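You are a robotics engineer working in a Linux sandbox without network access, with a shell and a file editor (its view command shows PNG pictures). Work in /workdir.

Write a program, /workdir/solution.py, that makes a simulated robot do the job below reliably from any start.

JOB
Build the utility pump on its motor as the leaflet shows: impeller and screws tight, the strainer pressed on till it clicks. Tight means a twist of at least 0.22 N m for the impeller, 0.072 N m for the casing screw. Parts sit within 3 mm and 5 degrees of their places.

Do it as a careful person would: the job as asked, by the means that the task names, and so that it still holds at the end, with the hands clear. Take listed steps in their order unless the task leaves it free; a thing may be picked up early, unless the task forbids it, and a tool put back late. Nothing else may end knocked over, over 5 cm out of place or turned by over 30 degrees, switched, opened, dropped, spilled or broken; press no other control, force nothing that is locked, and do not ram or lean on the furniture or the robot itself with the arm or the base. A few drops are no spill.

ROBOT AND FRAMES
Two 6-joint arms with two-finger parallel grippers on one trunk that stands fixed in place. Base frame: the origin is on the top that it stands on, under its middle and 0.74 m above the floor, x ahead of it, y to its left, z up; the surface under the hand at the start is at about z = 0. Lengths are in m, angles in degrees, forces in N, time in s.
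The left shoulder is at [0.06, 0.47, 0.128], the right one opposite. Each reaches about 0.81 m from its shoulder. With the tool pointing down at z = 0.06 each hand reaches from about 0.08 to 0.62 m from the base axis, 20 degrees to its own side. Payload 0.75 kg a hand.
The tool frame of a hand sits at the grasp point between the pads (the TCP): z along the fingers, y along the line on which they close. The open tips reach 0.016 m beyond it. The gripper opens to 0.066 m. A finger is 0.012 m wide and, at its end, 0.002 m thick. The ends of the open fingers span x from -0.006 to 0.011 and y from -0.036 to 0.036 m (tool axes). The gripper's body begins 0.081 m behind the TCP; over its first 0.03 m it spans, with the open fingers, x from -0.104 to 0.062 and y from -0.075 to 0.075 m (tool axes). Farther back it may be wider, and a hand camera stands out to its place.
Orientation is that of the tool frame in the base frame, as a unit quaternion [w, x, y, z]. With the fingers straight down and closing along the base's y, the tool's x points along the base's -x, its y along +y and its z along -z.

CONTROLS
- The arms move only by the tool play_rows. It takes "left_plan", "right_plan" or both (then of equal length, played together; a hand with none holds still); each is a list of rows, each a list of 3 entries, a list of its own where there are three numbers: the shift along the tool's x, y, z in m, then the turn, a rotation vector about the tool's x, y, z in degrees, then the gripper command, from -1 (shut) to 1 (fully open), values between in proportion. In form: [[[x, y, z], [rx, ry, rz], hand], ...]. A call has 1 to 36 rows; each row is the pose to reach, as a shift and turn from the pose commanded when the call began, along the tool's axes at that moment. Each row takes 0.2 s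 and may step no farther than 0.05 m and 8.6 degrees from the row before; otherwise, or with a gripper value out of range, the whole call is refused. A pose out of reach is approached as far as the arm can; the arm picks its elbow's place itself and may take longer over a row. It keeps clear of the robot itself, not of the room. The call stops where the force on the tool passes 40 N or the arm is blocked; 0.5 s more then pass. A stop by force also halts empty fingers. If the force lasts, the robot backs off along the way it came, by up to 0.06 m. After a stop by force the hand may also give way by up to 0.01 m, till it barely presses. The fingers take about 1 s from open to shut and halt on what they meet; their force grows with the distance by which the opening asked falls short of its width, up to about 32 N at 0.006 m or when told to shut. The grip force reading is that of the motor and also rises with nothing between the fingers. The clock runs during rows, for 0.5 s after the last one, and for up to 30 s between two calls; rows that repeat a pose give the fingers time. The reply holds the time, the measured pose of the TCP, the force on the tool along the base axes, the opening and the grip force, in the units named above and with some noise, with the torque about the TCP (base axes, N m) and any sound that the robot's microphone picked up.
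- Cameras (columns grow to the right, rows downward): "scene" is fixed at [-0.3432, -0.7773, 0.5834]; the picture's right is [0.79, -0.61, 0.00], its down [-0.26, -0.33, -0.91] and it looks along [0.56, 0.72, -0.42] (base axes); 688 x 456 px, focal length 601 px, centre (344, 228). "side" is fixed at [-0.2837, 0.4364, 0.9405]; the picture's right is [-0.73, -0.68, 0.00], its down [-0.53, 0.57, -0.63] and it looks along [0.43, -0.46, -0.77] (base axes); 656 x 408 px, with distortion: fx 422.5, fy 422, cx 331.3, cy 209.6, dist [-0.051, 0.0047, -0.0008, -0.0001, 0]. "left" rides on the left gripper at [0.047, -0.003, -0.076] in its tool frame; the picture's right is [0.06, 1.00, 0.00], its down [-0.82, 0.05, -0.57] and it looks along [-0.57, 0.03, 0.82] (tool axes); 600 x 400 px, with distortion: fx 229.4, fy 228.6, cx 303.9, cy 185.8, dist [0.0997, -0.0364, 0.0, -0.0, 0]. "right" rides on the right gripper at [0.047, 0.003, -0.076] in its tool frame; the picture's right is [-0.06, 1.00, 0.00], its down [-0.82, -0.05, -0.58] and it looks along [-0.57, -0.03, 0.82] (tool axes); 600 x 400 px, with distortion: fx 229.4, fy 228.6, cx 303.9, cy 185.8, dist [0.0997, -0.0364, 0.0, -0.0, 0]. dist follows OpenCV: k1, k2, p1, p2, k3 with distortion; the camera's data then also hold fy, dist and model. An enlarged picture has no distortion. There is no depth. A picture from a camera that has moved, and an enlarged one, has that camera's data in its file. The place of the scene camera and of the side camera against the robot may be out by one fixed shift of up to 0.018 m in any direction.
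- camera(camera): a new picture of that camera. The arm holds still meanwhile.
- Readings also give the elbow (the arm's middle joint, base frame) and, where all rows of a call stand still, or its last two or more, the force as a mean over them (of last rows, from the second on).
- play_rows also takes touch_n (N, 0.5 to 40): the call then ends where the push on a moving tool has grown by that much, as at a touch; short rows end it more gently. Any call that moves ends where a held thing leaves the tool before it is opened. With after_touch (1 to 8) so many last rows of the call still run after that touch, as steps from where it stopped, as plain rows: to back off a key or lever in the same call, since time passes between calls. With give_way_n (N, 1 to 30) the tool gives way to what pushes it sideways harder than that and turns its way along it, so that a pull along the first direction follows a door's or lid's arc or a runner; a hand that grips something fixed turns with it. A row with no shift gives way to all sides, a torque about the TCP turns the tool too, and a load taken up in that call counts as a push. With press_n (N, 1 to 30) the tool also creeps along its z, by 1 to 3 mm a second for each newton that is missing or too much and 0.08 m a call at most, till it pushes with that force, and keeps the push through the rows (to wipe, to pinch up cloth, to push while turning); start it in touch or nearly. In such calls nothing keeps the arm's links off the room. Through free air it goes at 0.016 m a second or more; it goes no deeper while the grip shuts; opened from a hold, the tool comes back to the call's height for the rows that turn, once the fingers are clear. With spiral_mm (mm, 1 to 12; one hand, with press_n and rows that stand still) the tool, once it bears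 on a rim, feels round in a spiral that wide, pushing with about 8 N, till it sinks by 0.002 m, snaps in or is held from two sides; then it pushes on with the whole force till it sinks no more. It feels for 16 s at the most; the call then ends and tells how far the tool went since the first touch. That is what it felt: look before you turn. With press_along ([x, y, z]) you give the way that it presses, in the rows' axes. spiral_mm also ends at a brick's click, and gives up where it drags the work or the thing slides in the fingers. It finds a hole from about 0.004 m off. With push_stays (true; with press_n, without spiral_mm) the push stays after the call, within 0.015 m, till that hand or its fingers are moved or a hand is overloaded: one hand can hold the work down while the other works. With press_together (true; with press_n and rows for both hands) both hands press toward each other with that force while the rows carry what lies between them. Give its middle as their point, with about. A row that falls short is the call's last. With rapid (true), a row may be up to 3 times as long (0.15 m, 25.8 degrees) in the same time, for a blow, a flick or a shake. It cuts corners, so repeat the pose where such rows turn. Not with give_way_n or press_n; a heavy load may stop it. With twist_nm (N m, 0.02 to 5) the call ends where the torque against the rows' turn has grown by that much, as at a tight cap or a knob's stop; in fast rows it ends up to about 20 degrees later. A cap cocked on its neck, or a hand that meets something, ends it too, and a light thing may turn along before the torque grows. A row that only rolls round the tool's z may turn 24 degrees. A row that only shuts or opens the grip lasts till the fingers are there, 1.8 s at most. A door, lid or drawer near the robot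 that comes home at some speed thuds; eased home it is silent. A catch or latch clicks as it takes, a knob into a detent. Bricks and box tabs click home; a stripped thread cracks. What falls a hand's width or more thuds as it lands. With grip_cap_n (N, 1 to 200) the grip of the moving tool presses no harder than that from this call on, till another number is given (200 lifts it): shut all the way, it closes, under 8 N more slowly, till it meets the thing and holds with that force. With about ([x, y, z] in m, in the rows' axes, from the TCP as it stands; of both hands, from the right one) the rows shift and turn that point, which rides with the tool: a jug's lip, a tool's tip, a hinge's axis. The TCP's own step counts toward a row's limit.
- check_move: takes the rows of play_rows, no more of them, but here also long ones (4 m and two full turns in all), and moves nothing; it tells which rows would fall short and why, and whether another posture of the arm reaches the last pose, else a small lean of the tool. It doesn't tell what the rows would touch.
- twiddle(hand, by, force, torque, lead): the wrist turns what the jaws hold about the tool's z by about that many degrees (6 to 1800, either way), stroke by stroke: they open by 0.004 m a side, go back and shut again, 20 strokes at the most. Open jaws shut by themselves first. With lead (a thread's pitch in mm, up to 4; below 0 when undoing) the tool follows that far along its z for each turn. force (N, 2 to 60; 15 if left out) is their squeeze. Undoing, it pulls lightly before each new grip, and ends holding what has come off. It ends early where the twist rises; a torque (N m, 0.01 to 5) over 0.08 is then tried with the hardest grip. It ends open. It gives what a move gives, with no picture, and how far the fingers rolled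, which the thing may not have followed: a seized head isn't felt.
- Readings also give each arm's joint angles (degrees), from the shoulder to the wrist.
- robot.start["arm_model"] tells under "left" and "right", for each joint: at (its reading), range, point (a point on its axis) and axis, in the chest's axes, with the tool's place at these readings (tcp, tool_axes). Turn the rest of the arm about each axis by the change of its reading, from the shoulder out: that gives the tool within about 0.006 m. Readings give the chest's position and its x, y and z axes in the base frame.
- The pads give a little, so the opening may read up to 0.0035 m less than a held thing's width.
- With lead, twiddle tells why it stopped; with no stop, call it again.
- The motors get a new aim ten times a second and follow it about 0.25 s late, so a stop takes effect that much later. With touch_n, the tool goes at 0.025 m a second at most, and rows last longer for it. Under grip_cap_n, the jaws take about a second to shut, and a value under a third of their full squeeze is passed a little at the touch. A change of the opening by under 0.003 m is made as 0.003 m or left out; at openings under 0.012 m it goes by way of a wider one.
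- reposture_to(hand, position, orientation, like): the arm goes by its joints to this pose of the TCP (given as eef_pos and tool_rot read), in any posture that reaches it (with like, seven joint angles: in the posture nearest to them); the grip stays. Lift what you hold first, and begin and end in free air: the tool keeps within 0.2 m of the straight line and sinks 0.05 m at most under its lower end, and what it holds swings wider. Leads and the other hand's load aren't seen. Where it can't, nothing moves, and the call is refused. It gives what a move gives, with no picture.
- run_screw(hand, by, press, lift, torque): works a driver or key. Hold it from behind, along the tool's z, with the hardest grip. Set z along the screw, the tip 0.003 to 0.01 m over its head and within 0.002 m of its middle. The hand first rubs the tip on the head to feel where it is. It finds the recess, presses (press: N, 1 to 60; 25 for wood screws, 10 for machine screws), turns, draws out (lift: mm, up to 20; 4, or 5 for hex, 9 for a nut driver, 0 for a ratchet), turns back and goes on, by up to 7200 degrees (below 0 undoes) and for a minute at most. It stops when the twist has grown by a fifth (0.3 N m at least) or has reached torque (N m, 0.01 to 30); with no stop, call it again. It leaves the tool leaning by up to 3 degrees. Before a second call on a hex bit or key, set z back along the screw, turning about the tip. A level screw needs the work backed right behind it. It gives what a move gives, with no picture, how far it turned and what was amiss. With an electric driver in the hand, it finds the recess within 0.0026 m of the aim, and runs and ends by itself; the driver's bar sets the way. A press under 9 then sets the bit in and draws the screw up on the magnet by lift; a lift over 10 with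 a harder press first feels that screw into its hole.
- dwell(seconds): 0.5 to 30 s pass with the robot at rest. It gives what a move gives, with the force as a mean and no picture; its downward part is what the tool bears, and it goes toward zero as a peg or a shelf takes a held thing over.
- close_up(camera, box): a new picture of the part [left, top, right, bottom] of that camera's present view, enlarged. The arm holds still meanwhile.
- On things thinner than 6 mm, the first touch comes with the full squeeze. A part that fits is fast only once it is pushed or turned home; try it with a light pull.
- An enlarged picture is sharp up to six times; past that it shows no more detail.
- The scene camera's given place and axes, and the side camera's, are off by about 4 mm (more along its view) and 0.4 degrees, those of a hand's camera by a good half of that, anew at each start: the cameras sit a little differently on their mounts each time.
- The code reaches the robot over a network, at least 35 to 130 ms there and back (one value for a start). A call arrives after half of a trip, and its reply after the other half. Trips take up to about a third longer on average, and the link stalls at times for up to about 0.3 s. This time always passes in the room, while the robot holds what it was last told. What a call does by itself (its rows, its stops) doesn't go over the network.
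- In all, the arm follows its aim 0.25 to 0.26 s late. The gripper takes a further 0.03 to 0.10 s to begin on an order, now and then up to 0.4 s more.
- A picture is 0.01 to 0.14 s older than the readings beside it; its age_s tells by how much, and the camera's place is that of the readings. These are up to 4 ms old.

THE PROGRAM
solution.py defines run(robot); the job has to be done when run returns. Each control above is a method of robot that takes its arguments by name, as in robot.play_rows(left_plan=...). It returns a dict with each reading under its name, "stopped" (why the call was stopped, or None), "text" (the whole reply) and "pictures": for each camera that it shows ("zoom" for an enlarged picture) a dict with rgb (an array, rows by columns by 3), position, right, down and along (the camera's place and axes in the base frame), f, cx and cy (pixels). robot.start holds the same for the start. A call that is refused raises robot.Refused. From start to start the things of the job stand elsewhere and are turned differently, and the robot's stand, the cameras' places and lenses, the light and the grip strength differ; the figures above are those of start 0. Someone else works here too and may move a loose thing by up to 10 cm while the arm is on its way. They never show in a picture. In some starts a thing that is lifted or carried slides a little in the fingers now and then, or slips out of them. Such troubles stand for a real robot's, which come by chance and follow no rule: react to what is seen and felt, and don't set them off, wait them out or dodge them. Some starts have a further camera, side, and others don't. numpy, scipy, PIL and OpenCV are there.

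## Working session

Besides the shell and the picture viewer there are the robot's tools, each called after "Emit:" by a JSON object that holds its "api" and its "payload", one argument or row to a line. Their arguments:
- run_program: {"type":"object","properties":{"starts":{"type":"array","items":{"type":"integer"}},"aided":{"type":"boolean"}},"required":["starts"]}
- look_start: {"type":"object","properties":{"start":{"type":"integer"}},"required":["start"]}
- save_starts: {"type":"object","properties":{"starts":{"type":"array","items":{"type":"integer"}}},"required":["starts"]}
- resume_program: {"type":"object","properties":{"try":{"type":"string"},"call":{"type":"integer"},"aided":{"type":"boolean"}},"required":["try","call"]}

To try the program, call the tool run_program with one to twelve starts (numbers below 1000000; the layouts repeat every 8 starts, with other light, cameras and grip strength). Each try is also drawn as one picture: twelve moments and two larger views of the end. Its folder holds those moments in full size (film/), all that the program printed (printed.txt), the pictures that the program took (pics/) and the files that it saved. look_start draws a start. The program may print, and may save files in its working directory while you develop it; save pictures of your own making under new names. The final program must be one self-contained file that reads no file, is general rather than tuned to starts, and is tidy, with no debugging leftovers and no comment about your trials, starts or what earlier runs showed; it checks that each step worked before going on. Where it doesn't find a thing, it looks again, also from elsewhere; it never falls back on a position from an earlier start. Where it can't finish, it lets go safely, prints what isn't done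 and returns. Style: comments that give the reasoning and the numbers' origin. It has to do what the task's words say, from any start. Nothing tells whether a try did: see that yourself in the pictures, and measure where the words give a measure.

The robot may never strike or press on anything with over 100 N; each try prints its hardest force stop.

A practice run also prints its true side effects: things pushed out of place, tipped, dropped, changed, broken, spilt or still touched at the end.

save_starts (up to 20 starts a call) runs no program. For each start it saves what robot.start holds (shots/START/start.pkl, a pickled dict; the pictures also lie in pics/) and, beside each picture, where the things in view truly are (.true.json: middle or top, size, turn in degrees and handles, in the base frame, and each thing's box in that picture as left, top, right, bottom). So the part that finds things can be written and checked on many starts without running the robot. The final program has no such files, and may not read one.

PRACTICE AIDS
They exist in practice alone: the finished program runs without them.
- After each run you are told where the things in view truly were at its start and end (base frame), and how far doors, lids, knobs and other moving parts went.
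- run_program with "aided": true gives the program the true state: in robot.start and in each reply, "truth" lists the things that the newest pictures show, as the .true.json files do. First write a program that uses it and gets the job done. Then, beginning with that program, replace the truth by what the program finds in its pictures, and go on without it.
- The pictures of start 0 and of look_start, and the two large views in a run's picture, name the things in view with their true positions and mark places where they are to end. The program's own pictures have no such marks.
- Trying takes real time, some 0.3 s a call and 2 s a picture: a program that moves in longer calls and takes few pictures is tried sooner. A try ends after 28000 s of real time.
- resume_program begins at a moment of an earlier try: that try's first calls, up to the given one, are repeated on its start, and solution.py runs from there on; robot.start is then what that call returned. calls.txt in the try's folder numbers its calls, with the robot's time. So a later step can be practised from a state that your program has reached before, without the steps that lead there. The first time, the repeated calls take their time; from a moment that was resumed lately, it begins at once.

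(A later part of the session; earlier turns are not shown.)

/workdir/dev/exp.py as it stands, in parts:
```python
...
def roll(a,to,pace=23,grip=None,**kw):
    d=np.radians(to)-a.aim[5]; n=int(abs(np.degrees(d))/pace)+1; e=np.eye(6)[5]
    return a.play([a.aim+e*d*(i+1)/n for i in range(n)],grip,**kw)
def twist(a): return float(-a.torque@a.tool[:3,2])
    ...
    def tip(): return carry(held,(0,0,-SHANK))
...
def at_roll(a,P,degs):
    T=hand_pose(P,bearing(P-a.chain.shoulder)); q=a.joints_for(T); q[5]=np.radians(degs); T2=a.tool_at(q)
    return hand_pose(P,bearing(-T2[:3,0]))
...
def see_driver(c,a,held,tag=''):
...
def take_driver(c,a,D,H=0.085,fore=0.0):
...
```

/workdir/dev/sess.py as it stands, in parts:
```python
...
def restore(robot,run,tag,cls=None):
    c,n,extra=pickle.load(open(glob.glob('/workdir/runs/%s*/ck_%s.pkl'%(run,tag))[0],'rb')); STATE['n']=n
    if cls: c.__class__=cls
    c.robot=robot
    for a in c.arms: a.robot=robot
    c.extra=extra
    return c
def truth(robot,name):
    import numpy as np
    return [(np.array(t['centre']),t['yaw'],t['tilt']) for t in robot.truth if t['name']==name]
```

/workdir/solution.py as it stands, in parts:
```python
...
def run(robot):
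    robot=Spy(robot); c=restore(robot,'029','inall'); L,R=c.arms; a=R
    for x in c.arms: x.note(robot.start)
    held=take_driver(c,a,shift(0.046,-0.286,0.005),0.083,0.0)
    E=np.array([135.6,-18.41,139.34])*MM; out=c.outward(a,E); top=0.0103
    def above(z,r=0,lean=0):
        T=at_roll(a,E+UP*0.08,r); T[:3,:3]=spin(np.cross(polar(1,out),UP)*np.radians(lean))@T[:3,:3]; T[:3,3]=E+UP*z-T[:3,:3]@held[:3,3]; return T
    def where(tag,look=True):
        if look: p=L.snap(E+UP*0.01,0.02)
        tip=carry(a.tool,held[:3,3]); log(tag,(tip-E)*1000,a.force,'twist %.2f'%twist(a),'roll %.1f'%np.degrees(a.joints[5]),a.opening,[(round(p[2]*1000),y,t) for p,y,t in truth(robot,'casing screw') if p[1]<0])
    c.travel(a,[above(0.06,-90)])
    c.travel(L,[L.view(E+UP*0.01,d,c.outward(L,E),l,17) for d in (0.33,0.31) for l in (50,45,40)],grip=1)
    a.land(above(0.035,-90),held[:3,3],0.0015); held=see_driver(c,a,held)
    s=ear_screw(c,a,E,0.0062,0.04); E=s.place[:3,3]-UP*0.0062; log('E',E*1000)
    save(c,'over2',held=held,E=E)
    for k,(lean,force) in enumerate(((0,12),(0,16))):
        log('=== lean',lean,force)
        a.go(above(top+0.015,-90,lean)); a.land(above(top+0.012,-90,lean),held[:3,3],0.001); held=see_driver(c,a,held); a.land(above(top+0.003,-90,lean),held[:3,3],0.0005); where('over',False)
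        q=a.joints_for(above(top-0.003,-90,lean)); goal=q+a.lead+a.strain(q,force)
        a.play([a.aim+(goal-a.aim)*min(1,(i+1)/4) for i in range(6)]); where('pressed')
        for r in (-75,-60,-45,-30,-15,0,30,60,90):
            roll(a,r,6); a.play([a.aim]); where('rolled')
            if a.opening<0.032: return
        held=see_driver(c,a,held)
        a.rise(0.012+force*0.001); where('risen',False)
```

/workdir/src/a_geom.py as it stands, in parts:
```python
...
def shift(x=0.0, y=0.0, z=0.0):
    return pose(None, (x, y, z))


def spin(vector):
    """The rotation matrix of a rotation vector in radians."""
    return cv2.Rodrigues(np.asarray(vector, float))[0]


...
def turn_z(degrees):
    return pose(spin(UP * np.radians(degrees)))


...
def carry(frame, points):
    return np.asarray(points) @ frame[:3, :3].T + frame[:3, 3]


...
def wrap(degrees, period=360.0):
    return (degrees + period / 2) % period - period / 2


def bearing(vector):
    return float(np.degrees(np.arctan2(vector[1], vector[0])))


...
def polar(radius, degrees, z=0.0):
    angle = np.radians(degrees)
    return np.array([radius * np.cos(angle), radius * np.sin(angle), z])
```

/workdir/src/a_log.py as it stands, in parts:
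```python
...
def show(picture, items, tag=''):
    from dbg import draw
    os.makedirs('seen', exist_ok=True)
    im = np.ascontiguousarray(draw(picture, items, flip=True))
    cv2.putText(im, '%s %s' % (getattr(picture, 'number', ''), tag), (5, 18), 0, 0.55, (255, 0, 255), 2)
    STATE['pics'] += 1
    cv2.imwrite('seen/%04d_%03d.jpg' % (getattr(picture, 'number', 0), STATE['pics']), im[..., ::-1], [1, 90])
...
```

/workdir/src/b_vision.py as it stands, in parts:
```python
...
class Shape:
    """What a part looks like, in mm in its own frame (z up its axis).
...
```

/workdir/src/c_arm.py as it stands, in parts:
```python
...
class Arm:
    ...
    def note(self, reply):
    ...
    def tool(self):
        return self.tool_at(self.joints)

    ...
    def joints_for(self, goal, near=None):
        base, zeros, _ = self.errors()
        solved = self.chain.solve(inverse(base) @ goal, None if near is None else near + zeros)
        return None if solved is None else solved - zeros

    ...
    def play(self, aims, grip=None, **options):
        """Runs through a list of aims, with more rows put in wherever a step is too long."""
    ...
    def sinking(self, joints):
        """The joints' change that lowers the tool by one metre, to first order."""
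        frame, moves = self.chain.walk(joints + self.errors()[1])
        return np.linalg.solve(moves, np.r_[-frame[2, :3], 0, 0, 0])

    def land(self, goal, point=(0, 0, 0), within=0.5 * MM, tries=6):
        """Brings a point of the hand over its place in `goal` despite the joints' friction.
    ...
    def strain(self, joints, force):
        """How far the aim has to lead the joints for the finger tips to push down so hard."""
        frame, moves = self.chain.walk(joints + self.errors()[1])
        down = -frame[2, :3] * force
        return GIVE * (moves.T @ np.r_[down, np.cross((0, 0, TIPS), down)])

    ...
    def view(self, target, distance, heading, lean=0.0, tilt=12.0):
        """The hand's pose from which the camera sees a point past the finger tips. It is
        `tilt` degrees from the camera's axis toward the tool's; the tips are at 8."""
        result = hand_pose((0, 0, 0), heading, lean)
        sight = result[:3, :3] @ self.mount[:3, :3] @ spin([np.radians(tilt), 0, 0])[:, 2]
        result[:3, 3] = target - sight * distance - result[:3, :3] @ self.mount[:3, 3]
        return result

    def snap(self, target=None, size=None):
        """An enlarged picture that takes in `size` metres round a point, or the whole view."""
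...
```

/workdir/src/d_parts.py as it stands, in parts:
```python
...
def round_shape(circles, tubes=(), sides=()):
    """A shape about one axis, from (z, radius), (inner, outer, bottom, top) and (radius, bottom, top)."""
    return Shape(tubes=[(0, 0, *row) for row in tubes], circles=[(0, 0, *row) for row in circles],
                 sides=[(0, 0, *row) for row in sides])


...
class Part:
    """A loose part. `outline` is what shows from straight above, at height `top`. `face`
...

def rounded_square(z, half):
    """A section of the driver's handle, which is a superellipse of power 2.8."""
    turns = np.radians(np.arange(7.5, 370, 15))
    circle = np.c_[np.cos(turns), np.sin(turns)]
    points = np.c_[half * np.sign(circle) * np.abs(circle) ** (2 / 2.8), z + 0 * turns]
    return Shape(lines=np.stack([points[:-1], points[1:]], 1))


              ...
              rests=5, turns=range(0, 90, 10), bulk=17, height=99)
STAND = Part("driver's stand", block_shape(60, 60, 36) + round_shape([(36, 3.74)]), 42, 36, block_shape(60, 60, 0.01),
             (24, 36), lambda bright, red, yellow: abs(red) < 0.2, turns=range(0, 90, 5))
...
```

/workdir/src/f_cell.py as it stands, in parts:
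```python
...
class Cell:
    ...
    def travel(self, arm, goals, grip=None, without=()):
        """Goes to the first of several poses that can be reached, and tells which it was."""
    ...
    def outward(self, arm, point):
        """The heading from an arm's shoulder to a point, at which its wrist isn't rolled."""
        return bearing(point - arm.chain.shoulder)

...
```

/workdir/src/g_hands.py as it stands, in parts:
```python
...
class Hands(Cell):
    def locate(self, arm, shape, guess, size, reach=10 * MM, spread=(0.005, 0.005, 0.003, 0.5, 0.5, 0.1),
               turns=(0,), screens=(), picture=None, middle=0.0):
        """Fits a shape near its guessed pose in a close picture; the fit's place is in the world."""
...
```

```bash
cd /workdir; cat dev/exp.py dev/sess.py dev/kept.py dev/t25.py
```

```text
import sys; sys.path[:0]=['/workdir/src','/workdir/dev']
from g_hands import *
from sess import *
NAMES={SEAT:'seal seat',SEAL:'shaft seal',IMPELLER:'impeller',GASKET:'casing gasket',CASING:'volute casing',STRAINER:'inlet strainer',DRIVER:'stubby screwdriver'}
HELD=(0.002,0.001,0.002,2,2,.1)
def tr(robot,part): 
    return [(np.round(p*1000),y,t) for p,y,t in truth(robot,NAMES[part] if part in NAMES else part)]
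def take(c,a,part,tips=0.003,pad=PAD,lean=0,off=lambda place,h:np.zeros(3),headings=HEADINGS,width=None,cap=200,shut=0):
    robot=c.robot
    for rep in range(3):
        place=c.places[part]; P=place[:3,3]; out=c.outward(a,P)
        a.grip=min(1,2*((2*part.radius if width is None else width)+0.024)/OPENING-1)
        gs=[grip_pose(P+UP*tips+off(place,out+h),out+h,lean,pad) for h in headings]
        k=c.travel(a,[shift(z=0.04)@g for g in gs],without=(part,)); h=out+headings[k]
        size=2.4*part.radius+0.025
        turns=[t-bearing(place[:3,0]) for t in part.turns] if len(part.turns)>1 else (0,)
        seen=c.locate(a,part.shape,place,size,0.02,(0.005,0.005,0.003,.5,.5,4),turns); P=seen.place[:3,3]; log(P*1000)
        if seen.score>0.3: break
        robot.camera(camera='side'); P,yaw,_=truth(robot,NAMES[part])[0]; c.places[part]=shift(P[0]-0.008,P[1],part.rests)@turn_z(yaw+90)
    g=grip_pose(P+UP*tips+off(seen.place,h),h,lean,pad)
    a.land(shift(z=part.height-tips+0.004)@g,within=0.001)
    seen=c.locate(a,part.shape,upright(seen.place),size-0.01,spread=(0.005,0.005,0.003,.5,.5,2)); P=seen.place[:3,3]; log(P*1000)
    g=grip_pose(P+UP*tips+off(seen.place,h),h,lean,pad)
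    a.sink_to(g[2,3]); log('at grasp',gap(g,a.tool)[:3]*1000,a.force)
    a.open_to(shut,grip_cap_n=cap); log('shut',a.opening,a.reply[a.name+'_gripper_force'],gap(g,a.tool)[:3]*1000,a.force)
    held=inverse(a.tool)@upright(seen.place); held[1,3]=(inverse(g)@seen.place)[1,3]
    a.rise(0.03)
    seen=c.locate(a,part.shape,a.tool@held,size-0.012,0.004,HELD[:5]+(3,)); held=inverse(a.tool)@seen.place; log('held',held[:3,3]*1000,held[:3,2])
    c.loads[a.name]=(part,held); del c.places[part]
    return held
def rel(c,a,held):
    T=inverse(c.motor)@a.tool@held; return np.r_[T[:3,3]*1000,np.degrees(T[:2,2]),bearing(T[:3,0])]
def over(c,a,held,z,heading,lean=0):
    T=hand_pose((0,0,0),heading,lean); T[:3,:3]=swing((T@held)[:3,2],UP)@T[:3,:3]
    T[:3,3]=c.motor[:3,3]+UP*z-carry(T,held[:3,3]); return T
def see_on_motor(c,a,part,z,size=0.08):
    seen=c.locate(a,part.shape,c.motor@shift(z=z),size,0.006,(0.003,0.003,0.005,4,4,4),part.turns)
    T=inverse(c.motor)@seen.place; log('on motor',T[:3,3]*1000,np.degrees(T[:2,2]),'%.1f'%bearing(T[:3,0]),tr(c.robot,part)); return seen
def roll(a,to,pace=23,grip=None,**kw):
    d=np.radians(to)-a.aim[5]; n=int(abs(np.degrees(d))/pace)+1; e=np.eye(6)[5]
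    return a.play([a.aim+e*d*(i+1)/n for i in range(n)],grip,**kw)
def twist(a): return float(-a.torque@a.tool[:3,2])
def over2(c,a,held,z,heading,lean=0,yaw=None):
    T=over(c,a,held,z,heading,lean)
    if yaw is not None:
        P=T@held; T=c.motor@shift(z=z)@turn_z(yaw)@inverse(held)
    return T
def push_down(c,a,axis,floor,most=30,point=np.array([0,0,TIPS]),step=5,least=10):
    """axis: hand pose at which `point` is at height floor"""
    force=0; last=99
    def lean_on(force,ahead,seconds=0.6):
        z=max(carry(a.tool,point)[2]-ahead,floor); q=a.joints_for(shift(z=z-floor)@axis); goal=q+a.lead+a.strain(q,force); n=round(seconds/0.2)
        a.play([a.aim+(goal-a.aim)*min(1,(i+1)/n) for i in range(n+2)]); log('push',force,(carry(a.tool,point)-carry(axis,point))*1000,a.force,a.torque)
    for i in range(20):
        lean_on(force,0.006); z=carry(a.tool,point)[2]
        if last-z<0.0025:
            if z<floor+0.001 and force>=least or force>=most: break
            force+=step
        last=z
    lean_on(-3,0)
def see_screw(c,a,guess,picture=None,screens=(),tilts=range(-12,13,3),size=0.04):
    p=picture or a.snap(carry(guess,(0,0,-0.018)),size); m=p.masked.copy(); p.masked[:]=0
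    sc=[(h,inverse(p.frame)@pl) for h,pl in screens]; best=Fit(inverse(p.frame)@guess,0,0); y=a.tool[:3,1]
    for t in tilts:
        g=inverse(p.frame)@pose(spin(y*np.radians(t))@guess[:3,:3],guess[:3,3])
        f=spot(p,SCREW.shape,g,0.004,(0.0015,0.0015,0.0015,2,2,.1),screens=sc,level=False)
        if f.score>best.score: best=f
    best=fit(p,SCREW.shape,best.place,(0.002,0.002,0.002,3,3,.1),(3,2,1.5,1.5),sc)
    show(p,[(SCREW.shape,best.place,sc)],'screw %.2f %d'%(best.score,best.count)); p.masked=m
    best.place=p.frame@best.place; best.picture=p; h=inverse(a.tool)@best.place
    log('  screw %.2f'%best.score,'head',h[:3,3]*1000,'tip',carry(h,(0,0,-SHANK))*1000,np.degrees(h[:2,2])); return best
def pick_screw(c,a,k,lean=0):
    H=c.places[HOLDER]; sc=[(HOLDER.shape,H)]; s=H@HOLDER_HOLES[k]; out=c.outward(a,s[:3,3]); a.grip=2*0.024/OPENING-1
    hs=[out+h for h in HEADINGS]; D=0.004
    j=c.travel(a,[shift(z=0.025)@grip_pose(s[:3,3]-UP*D,h,lean) for h in hs],without=(HOLDER,)); h=hs[j]
    s=c.locate(a,SCREW.shape,s,0.05,0.008,(0.002,0.002,0.001,2,2,.1),screens=sc,middle=-0.01).place
    g=grip_pose(s[:3,3]-UP*D,h,lean); a.land(shift(z=0.013)@g,PAD,0.0006)
    s=c.locate(a,SCREW.shape,s,0.04,0.004,(0.001,0.001,0.001,2,2,.1),screens=sc,middle=-0.01).place
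    g=grip_pose(s[:3,3]-UP*D,h,lean); a.sink_to(g[2,3]); log('at grasp',gap(g,a.tool)[:3]*1000,a.force)
    a.open_to(0,grip_cap_n=200); log('shut',a.opening,a.reply[a.name+'_gripper_force'],gap(g,a.tool)[:3]*1000,a.force)
    held=inverse(a.tool)@see_screw(c,a,s,screens=sc,tilts=(0,)).place; g=a.tool
    a.rise(0.012,0.004); log('lifted',(a.tool-g)[:3,3]@g[:3,:3]*1000,a.force)
    a.sink(-0.02,0.004); log('lifted',(a.tool-g)[:3,3]@g[:3,:3]*1000,a.force)
    held=inverse(a.tool)@see_screw(c,a,a.tool@held).place
    c.loads[a.name]=(SCREW,held@shift(z=-SHANK)); a.sink(-0.02,0.01); return held
def insert_screw(c,a,held,E,h,lean=0):
    def tip(): return carry(held,(0,0,-SHANK))
    def above(z):
        T=hand_pose((0,0,0),h,lean); T[:3,:3]=swing((T@held)[:3,2],UP)@T[:3,:3]; T[:3,3]=E+UP*z-carry(T,tip()); return T
    c.travel(a,[above(0.03)])
    for z in (0.016,0.006,0.006,0.006):
        a.land(above(z),tip(),0.0005 if z<0.01 else 0.0015)
        p=a.snap(E+UP*0.022,0.045)
        held=inverse(a.tool)@see_screw(c,a,a.tool@held,p,tilts=(0,)).place
        e=c.locate(a,EAR_TOP,shift(*E),0,0.004,(0.002,0.002,0.0001,.3,.3,.1),screens=[(SCREW.shape,a.tool@held)],picture=p); E=e.place[:3,3]
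        miss=carry(a.tool,tip())-E; log('tip-hole',miss*1000)
        if z<0.01 and np.hypot(*miss[:2])<0.0006: break
    for d in (0.012,0.012):
        a.sink(d); log('sunk',(carry(a.tool,tip())-E)*1000,a.force)
        s=see_screw(c,a,a.tool@held,screens=[(EAR_TOP,shift(*E))],tilts=(-4,0,4)); held=inverse(a.tool)@s.place; log('in',(carry(a.tool,tip())-E)*1000)
    a.open_to(0.02); del c.loads[a.name]; a.rise(0.012)
    s=c.locate(a,SCREW.shape,shift(*E+UP*0.006),0.04,0.008,(0.001,0.001,0.004,1,1,.1),screens=[(EAR_TOP,shift(*E))]); log('rests',(s.place[:3,3]-E)*1000)
    return E
def ear_screw(c,a,E,z,size=0.03):
    p=a.snap(E+UP*0.004,size)
    s=c.locate(a,SCREW.shape,shift(*E+UP*z),0,0.003,(0.0015,0.0015,0.002,.3,.3,.1),screens=[(EAR_TOP,shift(*E))],picture=p)
    return s
def at_roll(a,P,degs):
    T=hand_pose(P,bearing(P-a.chain.shoulder)); q=a.joints_for(T); q[5]=np.radians(degs); T2=a.tool_at(q)
    return hand_pose(P,bearing(-T2[:3,0]))
def correct(a,want,point,to,gain=1.0,grip=None):
    """move the aim by what `point` misses `want` (as it will be at roll `to`), rolling to `to`"""
    q=a.joints.copy(); q[5]=np.radians(to); e=want-carry(a.tool_at(q),point)
    frame,moves=a.chain.walk(q+a.errors()[1]); dq=np.linalg.solve(moves,np.r_[e@frame[:3,:3]*gain,0,0,0]); dq[5]=0
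    return e,dq
def see_driver(c,a,held,tag=''):
    p=a.snap(carry(a.tool@held,(0,0,0.045)),0.06); p.masked[:]=0
    gs=[inverse(a.mount)@shift(z=z)@pose(spin([0,np.radians(t),0]))@held for t in np.arange(-6,6.1,1.5) for z in (-0.006,-0.003,0,0.003)]
    s=Fit(gs[0],0,0)
    for _,pl,ray in slide_search(p,DRIVER.shape,gs,0.004,(),6,2.0):
        f=fit(p,DRIVER.shape,pose(pl[:3,:3],ray*pl[2,3]),(0.003,0.002,0.004,3,2,4),(10,7,5,3,2,1.5,1.5))
        if f.score>s.score: s=f
    show(p,[(DRIVER.shape,s.place)],tag+' %.2f'%s.score); hh=a.mount@s.place
    log(tag,'held %.2f'%s.score,hh[:3,3]*1000,np.degrees(hh[:2,2]),'%.1f'%bearing(hh[:3,0]),'open',a.opening); return hh
def take_driver(c,a,D,H=0.085,fore=0.0):
    c.places[DRIVER]=D; c.places[STAND]=shift(*D[:2,3]); out=c.outward(a,D[:3,3])
    c.travel(a,[a.view(D[:3,3]+UP*0.06,0.2,out,10,12)],grip=1,without=(DRIVER,STAND))
    seen=c.locate(a,DRIVER.shape,upright(D),0.1,0.02,(0.003,0.003,0.001,1.5,1.5,6),range(0,90,10),middle=0.06); D=seen.place; log(D[:3,3]*1000,D[:3,2],bearing(D[:3,0]))
    S=c.locate(a,STAND.shape,shift(*D[:2,3]),0.1,0.006,(0.003,0.003,0.001,.3,.3,4),range(0,90,5),screens=[(DRIVER.shape,D)],picture=seen.picture).place; log('stand',S[:3,3]*1000)
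    h=out+wrap(bearing(D[:3,0])-out,90)-90
    def grip(D,up):
        T=hand_pose((0,0,0),h); T[:3,:3]=swing(UP,D[:3,2])@T[:3,:3]; T[:3,3]=carry(D,(0,0,H+up)); return T@shift(x=-fore)
    c.travel(a,[grip(D,0.05)],grip=0.7,without=(DRIVER,STAND))
    a.land(grip(D,0.025),within=0.001)
    seen=c.locate(a,DRIVER.shape,D,0.08,0.006,(0.002,0.002,0.001,1,1,3),middle=0.07); D=seen.place; log(D[:3,3]*1000,D[:3,2],bearing(D[:3,0]))
    a.land(grip(D,0.008),within=0.0005); g=grip(D,0); a.sink_to(g[2,3]); log('at grasp',gap(g,a.tool)[:3]*1000,a.force)
    a.open_to(0,grip_cap_n=200); log('shut',a.opening,a.reply[a.name+'_gripper_force'],gap(g,a.tool)[:3]*1000,a.force)
    held=see_driver(c,a,inverse(a.tool)@D,'shut'); g=a.tool
    a.rise(0.015,0.004); a.sink(-0.035,0.004); log('lifted',(a.tool-g)[:3,3]@g[:3,:3]*1000,a.force)
    held=see_driver(c,a,held,'lifted'); c.loads[a.name]=(DRIVER,held); del c.places[DRIVER]; c.places[STAND]=S
    return held
import sys; sys.path[:0]=['/workdir/src','/workdir/dev']
import pickle,os,glob,importlib,copyreg
from a_log import *
import d_parts
def _part(n): return getattr(d_parts,n)
def _red(p): return _part,([k for k,v in vars(d_parts).items() if v is p][0],)
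copyreg.pickle(d_parts.Part,_red)
def save(c,tag,**extra):
    r=c.robot; c.robot=None
    for a in c.arms: a.robot=None
    pickle.dump((c,STATE['n'],extra),open('ck_%s.pkl'%tag,'wb')); log('CHECKPOINT',tag,'call',STATE['n']); print('checkpoint',tag,'call',STATE['n'])
    c.robot=r
    for a in c.arms: a.robot=r
def restore(robot,run,tag,cls=None):
    c,n,extra=pickle.load(open(glob.glob('/workdir/runs/%s*/ck_%s.pkl'%(run,tag))[0],'rb')); STATE['n']=n
    if cls: c.__class__=cls
    c.robot=robot
    for a in c.arms: a.robot=robot
    c.extra=extra
    return c
def truth(robot,name):
    import numpy as np
    return [(np.array(t['centre']),t['yaw'],t['tilt']) for t in robot.truth if t['name']==name]
from dbg import *
from f_cell import *
def load(path):
    d=pickle.load(open(path,'rb')); rgb=cv2.imdecode(d['png'],1); F=d['frame']
    p=Picture(dict(rgb=rgb,f=d['f'],cx=d['centre'][0]+.5,cy=d['centre'][1]+.5,position=F[:3,3],right=F[:3,0],down=F[:3,1],along=F[:3,2]))
    p.masked=np.unpackbits(d['masked'])[:rgb.shape[0]*rgb.shape[1]].reshape(rgb.shape[:2]); p.joints=d['joints']; p.d=d; p.number=int(path[-8:-4]); return p
def kp(run,n): return load(glob.glob('/workdir/runs/%s*/kept/%04d.pkl'%(run,n))[0])
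class FakeRobot:
    def __init__(s,n): s.start=pickle.load(open('/workdir/shots/%d/start.pkl'%n,'rb'))
import sys; sys.path[:0]=['/workdir/src','/workdir/dev']
from kept import *
from exp import *
from geo import bundle
def sq(z,half,k,p):
    t=np.radians(np.arange(7.5,370,15)); pts=np.c_[half*k*np.sign(np.cos(t))*np.abs(np.cos(t))**(2/p),half*np.sign(np.sin(t))*np.abs(np.sin(t))**(2/p),z+0*t]
    return Shape(lines=np.stack([pts[:-1],pts[1:]],1))
def make(p):
    star=[polar(p['si'] if k%2 else p['so'],45*k,p['sz']) for k in range(9)]; k=p['k']/10
    return sq(p['z1'],p['r1'],k,p['p'])+sq(p['z2'],p['r2'],k,p['p'])+sq(p['z3'],p['r3'],k,p['p'])+Shape(lines=list(zip(star,star[1:])))+round_shape([(p['zt'],3)],
      [(0,15.3,70,88),(0,14.5,89.5,93),(0,11,93,97),(0,13.2,64,70),(0,11.4,50,64),(0,12.5,46.5,47.5),(0,2.9,12,44)],[(3,4,42)])
par=dict(z1=89.25,r1=16.83,z2=58.1,r2=13.27,z3=49,r3=13.93,p=2.8,si=1,so=2.65,sz=1.6,zt=16,k=9.0)
def in_hand(p,held,sh):
    M=p.d['mount']; gs=[inverse(M)@shift(z=z)@pose(spin([0,np.radians(t),0]))@held for t in np.arange(-6,6.1,1.5) for z in (-0.006,-0.003,0,0.003)]
    s=Fit(gs[0],0,0)
    for _,pl,ray in slide_search(p,sh,gs,0.004,(),6,2.0):
        f=fit(p,sh,pose(pl[:3,:3],ray*pl[2,3]),(0.003,0.002,0.004,3,2,4),(10,7,5,3,2,1.5,1.5))
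        if f.score*f.count>s.score*s.count: s=f
    return s
for rep in range(2):
  views=[]; sh=make(par)
  for run,n,z,turn in (('040',462,82,0),('040',467,82,0),('041',484,82,0),('037',458,83,0),('037',465,83,0),('034',453,54.4,0),('040',454,83,0),('042',454,78,90),('042',461,78,90),('042',465,78,90)):
    p=kp(run,n); p.masked[:]=0; views.append([p,in_hand(p,pose(np.diag([1.,-1,-1]),(0,0,z*MM))@turn_z(turn),sh).place,()])
  for n in (440,443,446,449,452,455,458,461,464,467):
    p=kp('033',n); sc=[(STAND.shape,inverse(p.frame)@shift(0.0476,-0.285,0))]
    views.append([p,spot(p,sh,inverse(p.frame)@shift(0.0476,-0.2854,0.005)@turn_z(103),0.01,(0.003,0.003,0.0005,2,2,4),(0,),(1,),sc).place,sc])
  par=bundle(make,par,views,['k','z2','r2','z3','r3','p','sz','zt'],reaches=(4,3,3,2,2,1.5,1.5),spread=(0.003,0.003,0.003,3,3,5))
ims=[]
for p,pl,sc in views:
    f=fit(p,make(par),pl,(0.003,0.002,0.004,3,2,4),(1.5,),sc); W=p.frame@pl; H=p.d['mount']@pl
    print(p.number,'%.2f'%f.score,f.count,*((H[:3,3]*1000,np.degrees(H[:2,2])) if len(ims)<10 else (W[:3,3]*1000,np.degrees(W[:2,2]),bearing(W[:3,0])))); ims.append(draw(p,[(make(par),pl,sc)],flip=True))
sheet(ims[:1]+ims[5:10]+ims[-4:-1],'/workdir/v/a.png',3,0.9)
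```

```bash
cd /workdir; python3 - <<'EOF'
import re
s=open('src/d_parts.py').read()
a=s.index('def rounded_square'); b=s.index('STAND = Part')
s=s[:a]+'''def handle_ring(z, half):
    """A section of the driver's handle: a superellipse of power 2.7, a little wider along y."""
    turns = np.radians(np.arange(7.5, 370, 15))
    circle = np.c_[np.cos(turns), np.sin(turns)]
    points = np.c_[half * np.sign(circle) * np.abs(circle) ** (2 / 2.71) * (0.939, 1), z + 0 * turns]
    return Shape(lines=np.stack([points[:-1], points[1:]], 1))


# The driver's origin is its tip. Its handle shows where the colours meet and at its collar,
# its bit as a four-pointed star whose blades lie square to the handle's flats.
STAR = [polar(1.0 if corner % 2 else 2.65, 45 * corner, 1.3) for corner in range(9)]
DRIVER = Part("driver", handle_ring(89.25, 16.83) + handle_ring(57.1, 13.15) + handle_ring(48.07, 14.02)
              + Shape(lines=list(zip(STAR, STAR[1:])))
              + round_shape([(15.4, 3)], [(0, 15.6, 70, 88), (0, 14.5, 89.5, 93), (0, 11, 93, 97), (0, 13.6, 63, 70),
                                          (0, 12, 50, 63), (0, 13, 46.5, 47.5), (0, 2.9, 12, 44)], [(3, 4, 42)]),
              17, 90, handle_ring(0, 17), (8, 96), lambda bright, red, yellow: yellow > 0.45,
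              rests=5, turns=range(0, 180, 10), bulk=17, height=99)
'''+s[b:]
open('src/d_parts.py','w').write(s)
s=open('dev/exp.py').read()
s=s.replace("        if f.score>s.score: s=f\n    show(p,[(DRIVER","        if f.score*f.count>s.score*s.count: s=f\n    show(p,[(DRIVER")
s=s.replace("(0.003,0.003,0.001,1.5,1.5,6),range(0,90,10),middle=0.06)","(0.003,0.003,0.0005,1.5,1.5,6),range(0,180,10),middle=0.06,screens=[(STAND.shape,shift(*D[:2,3]))])")
s=s.replace("h=out+wrap(bearing(D[:3,0])-out,90)-90","h=out+wrap(bearing(D[:3,0])-out,180)")
s=s.replace("seen=c.locate(a,DRIVER.shape,D,0.08,0.006,(0.002,0.002,0.001,1,1,3),middle=0.07)","seen=c.locate(a,DRIVER.shape,D,0.08,0.006,(0.002,0.002,0.0005,1,1,3),middle=0.07,screens=[(STAND.shape,S)])")
open('dev/exp.py','w').write(s)
EOF
sed -i 's/if a.opening<0.032: return/if a.opening<0.029: return/' solution.py; cat dev/ss.py dev/t22.py
```

```text
import sys,glob,cv2; sys.path[:0]=['/workdir/dev']
from sheet import sheet
# ss.py run first last [cols] [scale]
run=glob.glob('/workdir/runs/%s*'%sys.argv[1])[0]; a,b=int(sys.argv[2]),int(sys.argv[3])
fs=[f for f in sorted(glob.glob(run+'/seen/*.jpg')) if a<=int(f.split('/')[-1][:4])<=b]
cols=int(sys.argv[4]) if len(sys.argv)>4 else 3; sc=float(sys.argv[5]) if len(sys.argv)>5 else 1
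print(len(fs)); sheet([cv2.imread(f)[...,::-1] for f in fs[:24]],'/workdir/v/a.png',cols,sc)
import sys; sys.path[:0]=['/workdir/src','/workdir/dev']
from kept import *
ims=[]
for f in sorted(glob.glob('/workdir/runs/%s*/kept/*.pkl'%sys.argv[1])):
    p=load(f)
    if p.d['hand']=='left':
        p.masked[:]=0; im=np.ascontiguousarray(cv2.resize(draw(p,[])[::-1,::-1][118:278,240:360],None,fx=2.5,fy=2.5,interpolation=cv2.INTER_CUBIC)); cv2.putText(im,str(p.number),(5,18),0,.6,(255,0,255),2); ims.append(im)
sheet(ims[:20],'/workdir/v/a.png',5,1)
```

Emit:
{"api": "resume_program", "payload": {
  "try": "029_start15",
  "call": 437,
  "aided": true
}}

```text
start 15: the program ran to its end; ended at 642 s after 95 calls; force stops 0; side effects: up driver is still touched; picture: runs/043_start15/film.png
truly, at the start (base frame, m): seal seat middle [0.036, 0.229, 0.005], turned -107.0 degrees; shaft seal middle [-0.038, 0.166, 0.006], turned -94.0 degrees; casing gasket middle [0.231, 0.377, 0.016], turned -128.0 degrees; volute casing middle [0.281, -0.207, 0.025], turned -89.0 degrees; impeller middle [0.257, 0.225, 0.006], turned -76.0 degrees; casing screw middle [0.017, -0.115, 0.029], turned -76.0 degrees; casing screw middle [0.037, -0.193, 0.029], turned -76.0 degrees; inlet strainer middle [0.228, -0.396, 0.012], turned -61.0 degrees; leaflet middle [0.476, 0.14, 0.133], turned -79.0 degrees; gasket rest middle [0.231, 0.377, 0.007], turned -128.0 degrees; stubby screwdriver middle [0.05, -0.284, 0.054], turned 83.0 degrees; driver holder middle [0.052, -0.287, 0.018], turned -87.0 degrees
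truly, at the end (base frame, m): casing gasket middle [0.176, 0.03, 0.102], turned -165.0 degrees; volute casing middle [0.184, 0.018, 0.129], turned -91.0 degrees; impeller middle [0.176, 0.03, 0.127], turned 148.0 degrees; casing screw middle [0.142, 0.079, 0.124], turned -87.0 degrees; casing screw middle [0.142, -0.019, 0.123], turned -8.0 degrees; inlet strainer middle [0.228, -0.396, 0.012], turned -61.0 degrees; stubby screwdriver middle [0.144, -0.025, 0.209], turned -29.0 degrees; screw holder middle [0.027, -0.154, 0.012], turned -76.0 degrees; gasket rest middle [0.231, 0.377, 0.007], turned -128.0 degrees; driver holder middle [0.052, -0.288, 0.018], turned -87.0 degrees; leaflet middle [0.476, 0.14, 0.133], turned -79.0 degrees
checkpoint over2 call 461
```

```bash
cd /workdir; grep -v -e calibration -e '  land' runs/043_start15/log.txt | cut -c1-220; python3 dev/t22.py 043
```

```text
[440 552s]   locate 0.69 162 [1.79 0.95 0.55] [ -0.46  -2.74 103.39]
[440 552s] [  47.79 -285.05    5.55] [-0.03 -0.03  1.  ] 103.4299422525242
[440 552s]   locate 0.85 232 [-0.24  0.22 -1.14] [ 0.24 -0.03  2.85]
[440 552s] stand [  47.55 -284.83   -1.14]
[445 558s]   locate 0.61 154 [0.47 0.62 0.07] [0.21 0.23 0.31]
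[445 558s] [  47.08 -284.74    5.61] [-0.03 -0.02  1.  ] 103.72918193515459
[448 562s] at grasp [-0.18  0.41 -0.07] [0.  1.6 3.7]
[449 563s] shut 0.0333 33.1 [-0.2   0.54  0.5 ] [-0.18  2.05  4.11]
[450 563s] shut held 0.67 [-0.24 -0.78 82.9 ] [0.05 0.46] 179.9 open 0.0333
[452 567s] lifted [  2.3   -0.6  -50.67] [ 2.6  0.2 -6.1]
[453 567s] lifted held 0.69 [-1.54 -0.93 82.84] [1.01 0.58] 180.0 open 0.0333
[460 577s]  held 0.67 [-1.54 -0.9  82.83] [1.   0.56] -180.0 open 0.0333
[461 577s]   locate 0.62 221 [-0.68  0.64  0.16] [-0.04  0.01  0.  ]
[461 577s] E [134.92 -17.77 139.5 ]
[461 577s] CHECKPOINT over2 call 461
[461 577s] === lean 0 12
[464 580s]  held 0.66 [-1.53 -0.95 82.83] [1.   0.59] -180.0 open 0.0333
[466 584s] over [ 0.11  0.1  13.22] [ 3.5 17.5  5.2] twist 0.13 roll -90.2 0.0333 [(124, -83.0, 0)]
[468 586s] pressed [-1.2   0.04  5.81] [2.32 7.8  6.24] twist 0.09 roll -90.0 0.0333 [(124, -83.0, 0)]
[471 588s] rolled [-0.75  0.21  5.68] [1.46 4.24 3.99] twist 0.15 roll -75.2 0.0333 [(124, -83.0, 0)]
[474 590s] rolled [-0.63  0.43  5.59] [ 0.29 -1.87 -0.77] twist 0.14 roll -60.3 0.0333 [(124, -83.0, 0)]
[477 592s] rolled [0.05 0.4  5.59] [ 0.04 -4.32 -2.36] twist 0.15 roll -45.5 0.0333 [(124, -83.0, 0)]
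[480 594s] rolled [0.15 0.17 5.6 ] [0.73 2.32 2.89] twist 0.15 roll -30.4 0.0333 [(124, -83.0, 0)]
[483 596s] rolled [ 0.47 -0.1   5.49] [0.79 1.72 1.41] twist 0.16 roll -15.2 0.0333 [(124, -83.0, 0)]
[486 599s] rolled [ 0.61 -0.26  5.2 ] [1.54 4.84 3.34] twist 0.14 roll -0.3 0.0333 [(124, -95.0, 0)]
[489 601s] rolled [ 0.01 -0.93  4.9 ] [-0.03 -4.03 -2.87] twist 0.20 roll 29.7 0.0333 [(124, -125.0, 0)]
[492 604s] rolled [-0.56 -1.37  4.7 ] [0.37 2.14 1.39] twist 0.20 roll 59.7 0.0333 [(124, -158.0, 0)]
[495 606s] rolled [-0.95 -0.88  4.69] [-1.28 -7.95 -6.53] twist 0.18 roll 90.0 0.0333 [(124, 171.0, 0)]
[496 606s]  held 0.64 [-3.49 -0.88 82.7 ] [2.45 0.55] 179.9 open 0.0333
[497 608s] risen [ 0.42 -8.78 19.13] [ -2.7 -13.   -7.5] twist -0.02 roll 90.0 0.0333 [(124, 171.0, 0)]
[497 608s] === lean 0 16
[500 616s]  held 0.63 [-3.49 -0.71 82.75] [2.44 0.42] 180.0 open 0.0333
[501 618s] over [-0.32  0.31 13.87] [ 3.4 14.2  4.6] twist 0.13 roll -90.3 0.0333 [(124, 171.0, 0)]
[503 620s] pressed [-0.83 -0.05  4.68] [1.28 5.51 6.03] twist 0.08 roll -90.3 0.0333 [(124, 171.0, 0)]
[506 622s] rolled [-0.73  0.15  4.69] [1.42 2.95 4.84] twist 0.16 roll -75.5 0.0333 [(124, 157.0, 0)]
[509 624s] rolled [-0.43  0.36  4.39] [ 0.7  -1.95  2.51] twist 0.12 roll -60.2 0.0333 [(124, 141.0, 0)]
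[512 626s] rolled [-0.09  0.3   4.39] [-0.5  -8.97 -1.5 ] twist 0.13 roll -45.1 0.0333 [(123, 127.0, 0)]
[515 628s] rolled [0.   0.38 4.48] [ 1.98  7.87 10.73] twist 0.13 roll -30.5 0.0333 [(123, 112.0, 0)]
[518 630s] rolled [0.3  0.42 4.28] [1.15 6.35 8.54] twist 0.13 roll -15.4 0.0333 [(123, 97.0, 0)]
[521 632s] rolled [0.58 0.23 4.29] [1.56 8.01 9.92] twist 0.13 roll -0.2 0.0333 [(123, 82.0, 0)]
[524 635s] rolled [ 1.03 -0.39  4.29] [0.21 2.58 6.36] twist 0.15 roll 29.7 0.0333 [(123, 53.0, 0)]
[527 637s] rolled [ 1.04 -0.75  4.08] [-0.95 -0.7   2.41] twist 0.14 roll 59.7 0.0333 [(123, 23.0, 0)]
[530 640s] rolled [ 0.84 -1.21  4.18] [-0.94 -2.74  0.11] twist 0.12 roll 89.5 0.0333 [(123, -7.0, 0)]
[531 640s]  held 0.64 [-3.74 -0.66 82.71] [2.62 0.39] 179.9 open 0.0333
[532 642s] risen [ 0.53 -8.81 19.93] [ -2.7 -14.6  -8. ] twist 0.13 roll 89.7 0.0333 [(123, -8.0, 0)]
```

View /workdir/v/a.png

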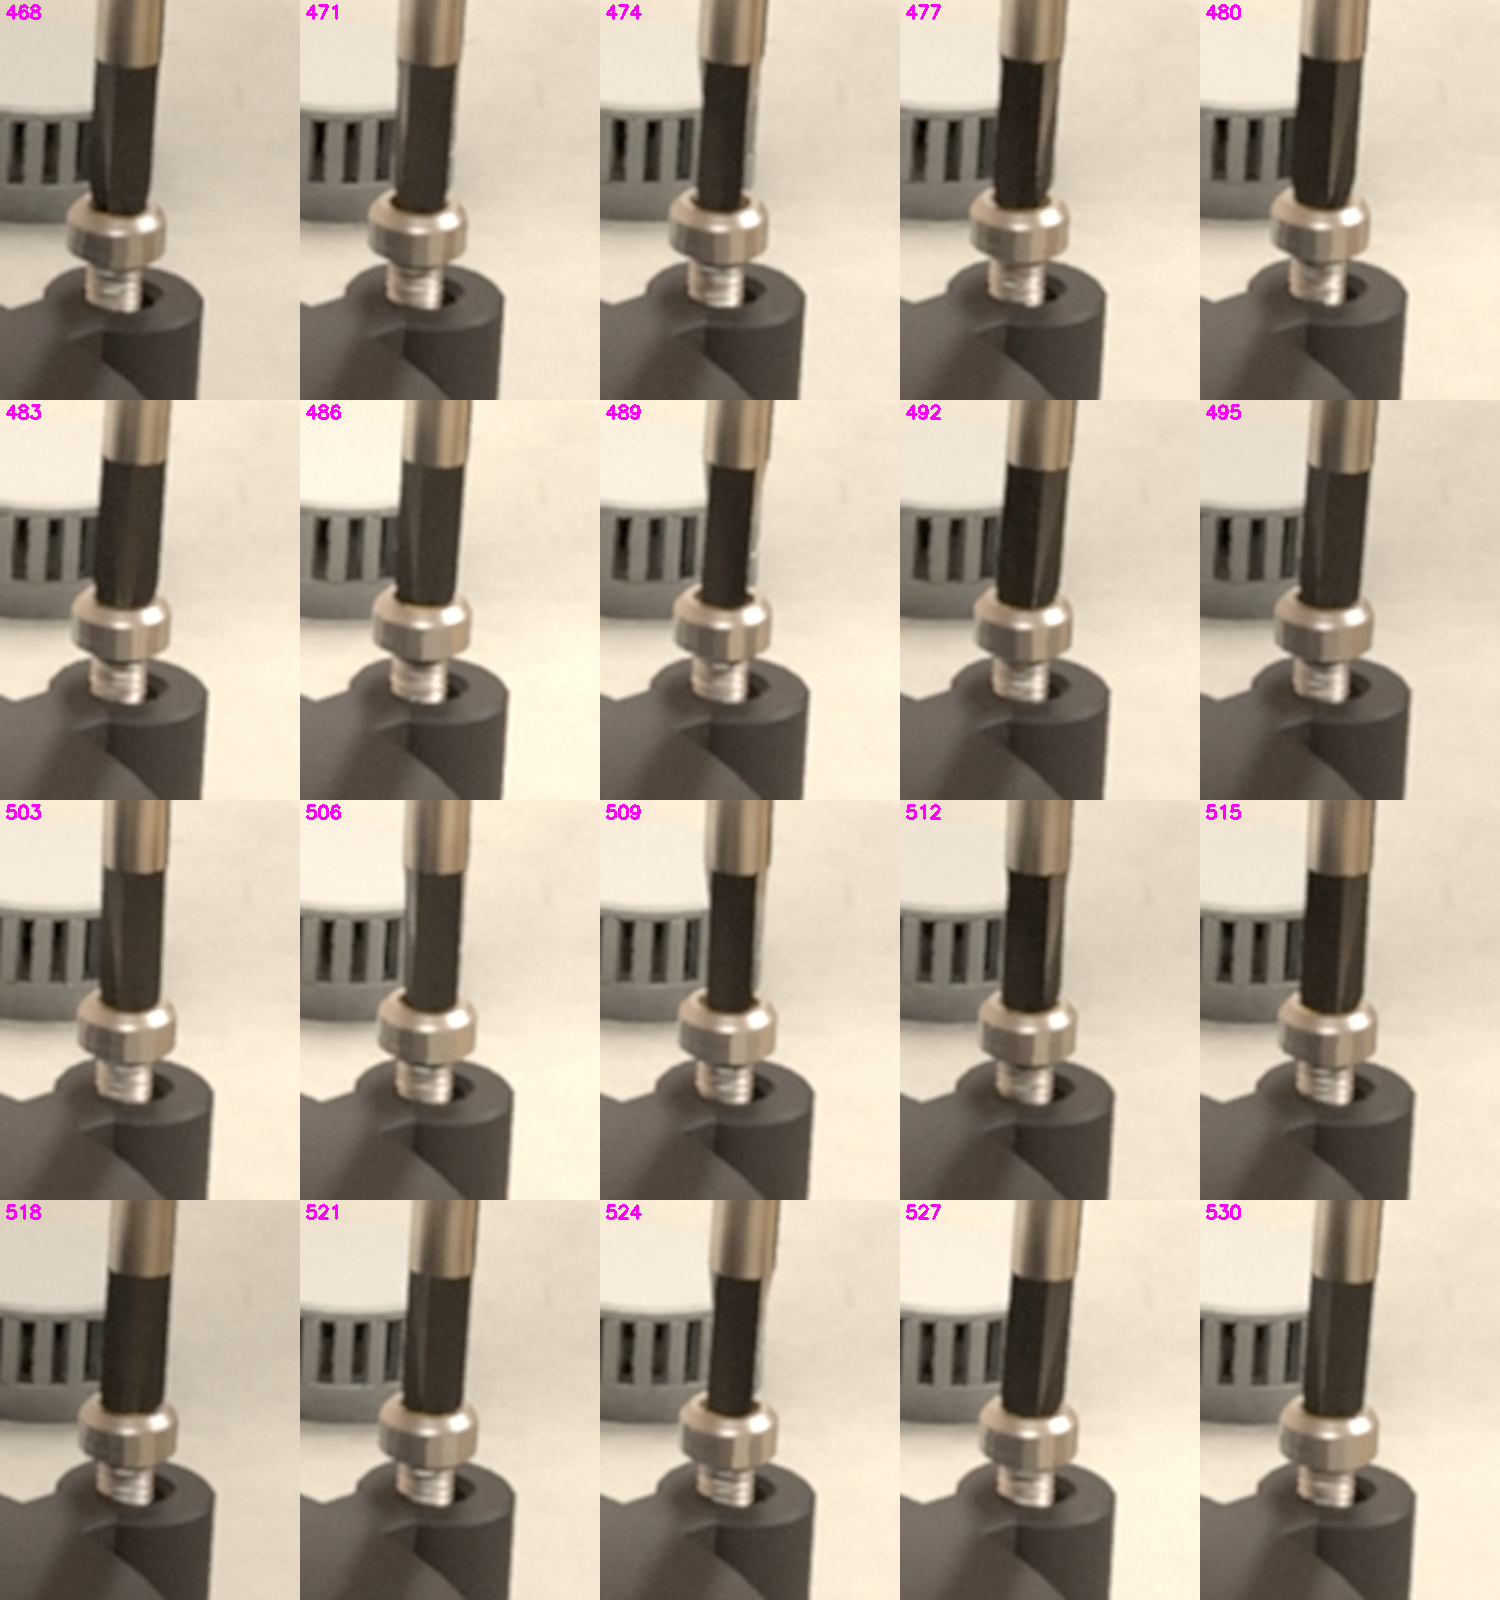

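```bash
cd /workdir; for d in runs/012_*; do echo $d $(stat -c %y $d/kept/$(ls $d/kept | head -1) | cut -c12-19) $(stat -c %y $d/kept/$(ls $d/kept | tail -1) | cut -c12-19) $(tail -1 $d/calls.txt | cut -c1-40); done; for d in runs/043* runs/031* runs/029* runs/019*; do echo $d $(stat -c %y $d/kept/$(ls $d/kept | head -1) | cut -c12-19) $(stat -c %y $d/kept/$(ls $d/kept | tail -1) | cut -c12-19) $(head -1 $d/log.txt | cut -c1-12) $(tail -1 $d/log.txt | cut -c1-12); done; ls -la --time-style=full-iso runs/043*/kept | awk '{print $7,$9}' | cut -c1-8,19-; nproc
```

```text
runs/012_start16 23:46:07 23:47:55 102 100.7 s play_rows
runs/012_start17 23:45:48 23:47:36 102 94.5 s play_rows
runs/012_start18 23:46:06 23:47:31 76 71.6 s close_up
runs/012_start19 23:45:48 23:47:39 102 96.5 s play_rows
runs/012_start20 23:46:06 23:47:56 105 98.9 s play_rows
runs/012_start21 23:45:48 23:47:16 76 72.3 s close_up
runs/012_start22 23:45:48 23:47:36 102 96.9 s play_rows
runs/012_start23 23:46:05 23:47:55 100 98.2 s close_up
runs/043_start15 01:54:37 01:56:53 [440 552s] [532 642s] r
runs/031_start15 01:01:44 01:04:34 [440 552s] [507 669s] C
runs/029_start15 00:52:09 00:54:19 [357 448s] [437 548s] C
runs/019_start15 00:11:09 00:13:31 [57 55s] l [156 170s] C
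 
01:56:53 .
01:57:22 ..
01:54:37 0440.pkl
01:54:42 0445.pkl
01:54:47 0450.pkl
01:54:54 0453.pkl
01:55:06 0460.pkl
01:55:08 0461.pkl
01:55:12 0464.pkl
01:55:19 0468.pkl
01:55:22 0471.pkl
01:55:26 0474.pkl
01:55:29 0477.pkl
01:55:32 0480.pkl
01:55:36 0483.pkl
01:55:39 0486.pkl
01:55:44 0489.pkl
01:55:48 0492.pkl
01:55:54 0495.pkl
01:55:55 0496.pkl
01:56:08 0500.pkl
01:56:14 0503.pkl
01:56:18 0506.pkl
01:56:23 0509.pkl
01:56:27 0512.pkl
01:56:31 0515.pkl
01:56:35 0518.pkl
01:56:38 0521.pkl
01:56:43 0524.pkl
01:56:47 0527.pkl
01:56:52 0530.pkl
01:56:53 0531.pkl
2
```

```bash
cd /workdir
cat > solution.py <<'EOF'
import sys; sys.path[:0]=['/workdir/src','/workdir/dev']
from exp import *
def run(robot):
    robot=Spy(robot); c=restore(robot,'029','inall'); L,R=c.arms; a=R
    for x in c.arms: x.note(robot.start)
    held=take_driver(c,a,shift(0.046,-0.286,0.005),0.083,0.0)
    E=np.array([134.92,-17.77,139.5])*MM; out=c.outward(a,E); top=0.0103; e5=np.eye(6)[5]
    def above(z,r=0,lean=0,tip=None):
        T=at_roll(a,E+UP*0.08,0); T[:3,:3]=spin(np.cross(polar(1,out),UP)*np.radians(lean))@T[:3,:3]; T=T@turn_z(r)
        T[:3,3]=E+UP*z-T[:3,:3]@(held[:3,3] if tip is None else tip); return T
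    def where(tag,look=False):
        if look: p=L.snap(E+UP*0.01,0.02)
        tip=carry(a.tool,held[:3,3]); log(tag,(tip-E)*1000,'axis',(carry(a.tool,(0,0,held[2,3]))-E)[:2]*1000,'tilt',np.degrees(a.tool[:2,2]),a.force,'twist %.2f'%twist(a),'roll %.1f'%np.degrees(a.joints[5]),a.opening,[(round(p[2]*1000),y,t) for p,y,t in truth(robot,'casing screw') if p[1]<0] if look else '')
    log('tilt check',above(0,0,10)[:3,2],out,np.degrees(a.joints_for(above(0.02,-135,10))))
    c.travel(a,[above(0.06,-135)])
    c.travel(L,[L.view(E+UP*0.01,d,c.outward(L,E),l,17) for d in (0.35,0.33) for l in (50,45,40)],grip=1)
    a.land(above(0.035,-135),held[:3,3],0.0015); held=see_driver(c,a,held)
    last=None
    for k,(lean,force) in enumerate(((0,12),(0,12),(8,12),(8,12),(16,12),(16,12),(22,12))):
        log('=== lean',lean,force)
        if lean!=last: a.go(above(top+0.02,-140,lean)); a.land(above(top+0.015,-140,lean),held[:3,3],0.0015)
        last=lean
        a.land(above(top+0.003,-140,lean),held[:3,3],0.0008); where('over'); hover=a.aim.copy()
        q=a.joints_for(above(top-0.004,-140,lean)); goal=q+a.lead+a.strain(q,force)
        a.play([a.aim+(goal-a.aim)*min(1,(i+1)/4) for i in range(5)]); where('pressed',True)
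        q=a.joints_for(above(top-0.004,-140,lean,np.array([0,0,held[2,3]]))); goal=q+a.lead+a.strain(q,force)
        a.play([goal]+[goal+e5*np.radians(275*min(1,(i+1)/13)) for i in range(14)]); where('rolled',True)
        up=a.joints_for(above(top+0.012,-140,lean,np.array([0,0,held[2,3]])))+a.lead; up[5]=a.aim[5]
        up-=FRICTION*np.clip(a.sinking(a.joints)*0.01/np.radians(0.25),-1,1)*(1-e5)
        a.play([a.aim+(up-a.aim)*(i+1)/3 for i in range(3)]); where('risen')
        roll(a,np.degrees(hover[5])); held=see_driver(c,a,held)
        if a.opening<0.029: return
        top-=0.0006
EOF
```

```text
(no output)
```

Emit:
{"api": "resume_program", "payload": {
  "try": "029_start15",
  "call": 437,
  "aided": true
}}

```text
start 15: the program ran to its end; ended at 684 s after 93 calls; force stops 0; side effects: up driver is still touched; picture: runs/044_start15/film.png
truly, at the start (base frame, m): seal seat middle [0.036, 0.229, 0.005], turned -107.0 degrees; shaft seal middle [-0.038, 0.166, 0.006], turned -94.0 degrees; casing gasket middle [0.231, 0.377, 0.016], turned -128.0 degrees; volute casing middle [0.281, -0.207, 0.025], turned -89.0 degrees; impeller middle [0.257, 0.225, 0.006], turned -76.0 degrees; casing screw middle [0.017, -0.115, 0.029], turned -76.0 degrees; casing screw middle [0.037, -0.193, 0.029], turned -76.0 degrees; inlet strainer middle [0.228, -0.396, 0.012], turned -61.0 degrees; leaflet middle [0.476, 0.14, 0.133], turned -79.0 degrees; gasket rest middle [0.231, 0.377, 0.007], turned -128.0 degrees; stubby screwdriver middle [0.05, -0.284, 0.054], turned 83.0 degrees; driver holder middle [0.052, -0.287, 0.018], turned -87.0 degrees
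truly, at the end (base frame, m): casing gasket middle [0.176, 0.03, 0.102], turned -165.0 degrees; volute casing middle [0.185, 0.019, 0.129], turned -90.0 degrees; impeller middle [0.176, 0.03, 0.127], turned 148.0 degrees; casing screw middle [0.142, 0.079, 0.124], turned -87.0 degrees; casing screw middle [0.142, -0.019, 0.122], turned -46.0 degrees; inlet strainer middle [0.228, -0.396, 0.012], turned -61.0 degrees; stubby screwdriver middle [0.133, -0.04, 0.201], turned 75.0 degrees; screw holder middle [0.027, -0.154, 0.012], turned -76.0 degrees; driver holder middle [0.052, -0.287, 0.018], turned -87.0 degrees; gasket rest middle [0.231, 0.377, 0.007], turned -128.0 degrees; leaflet middle [0.476, 0.14, 0.133], turned -79.0 degrees
```

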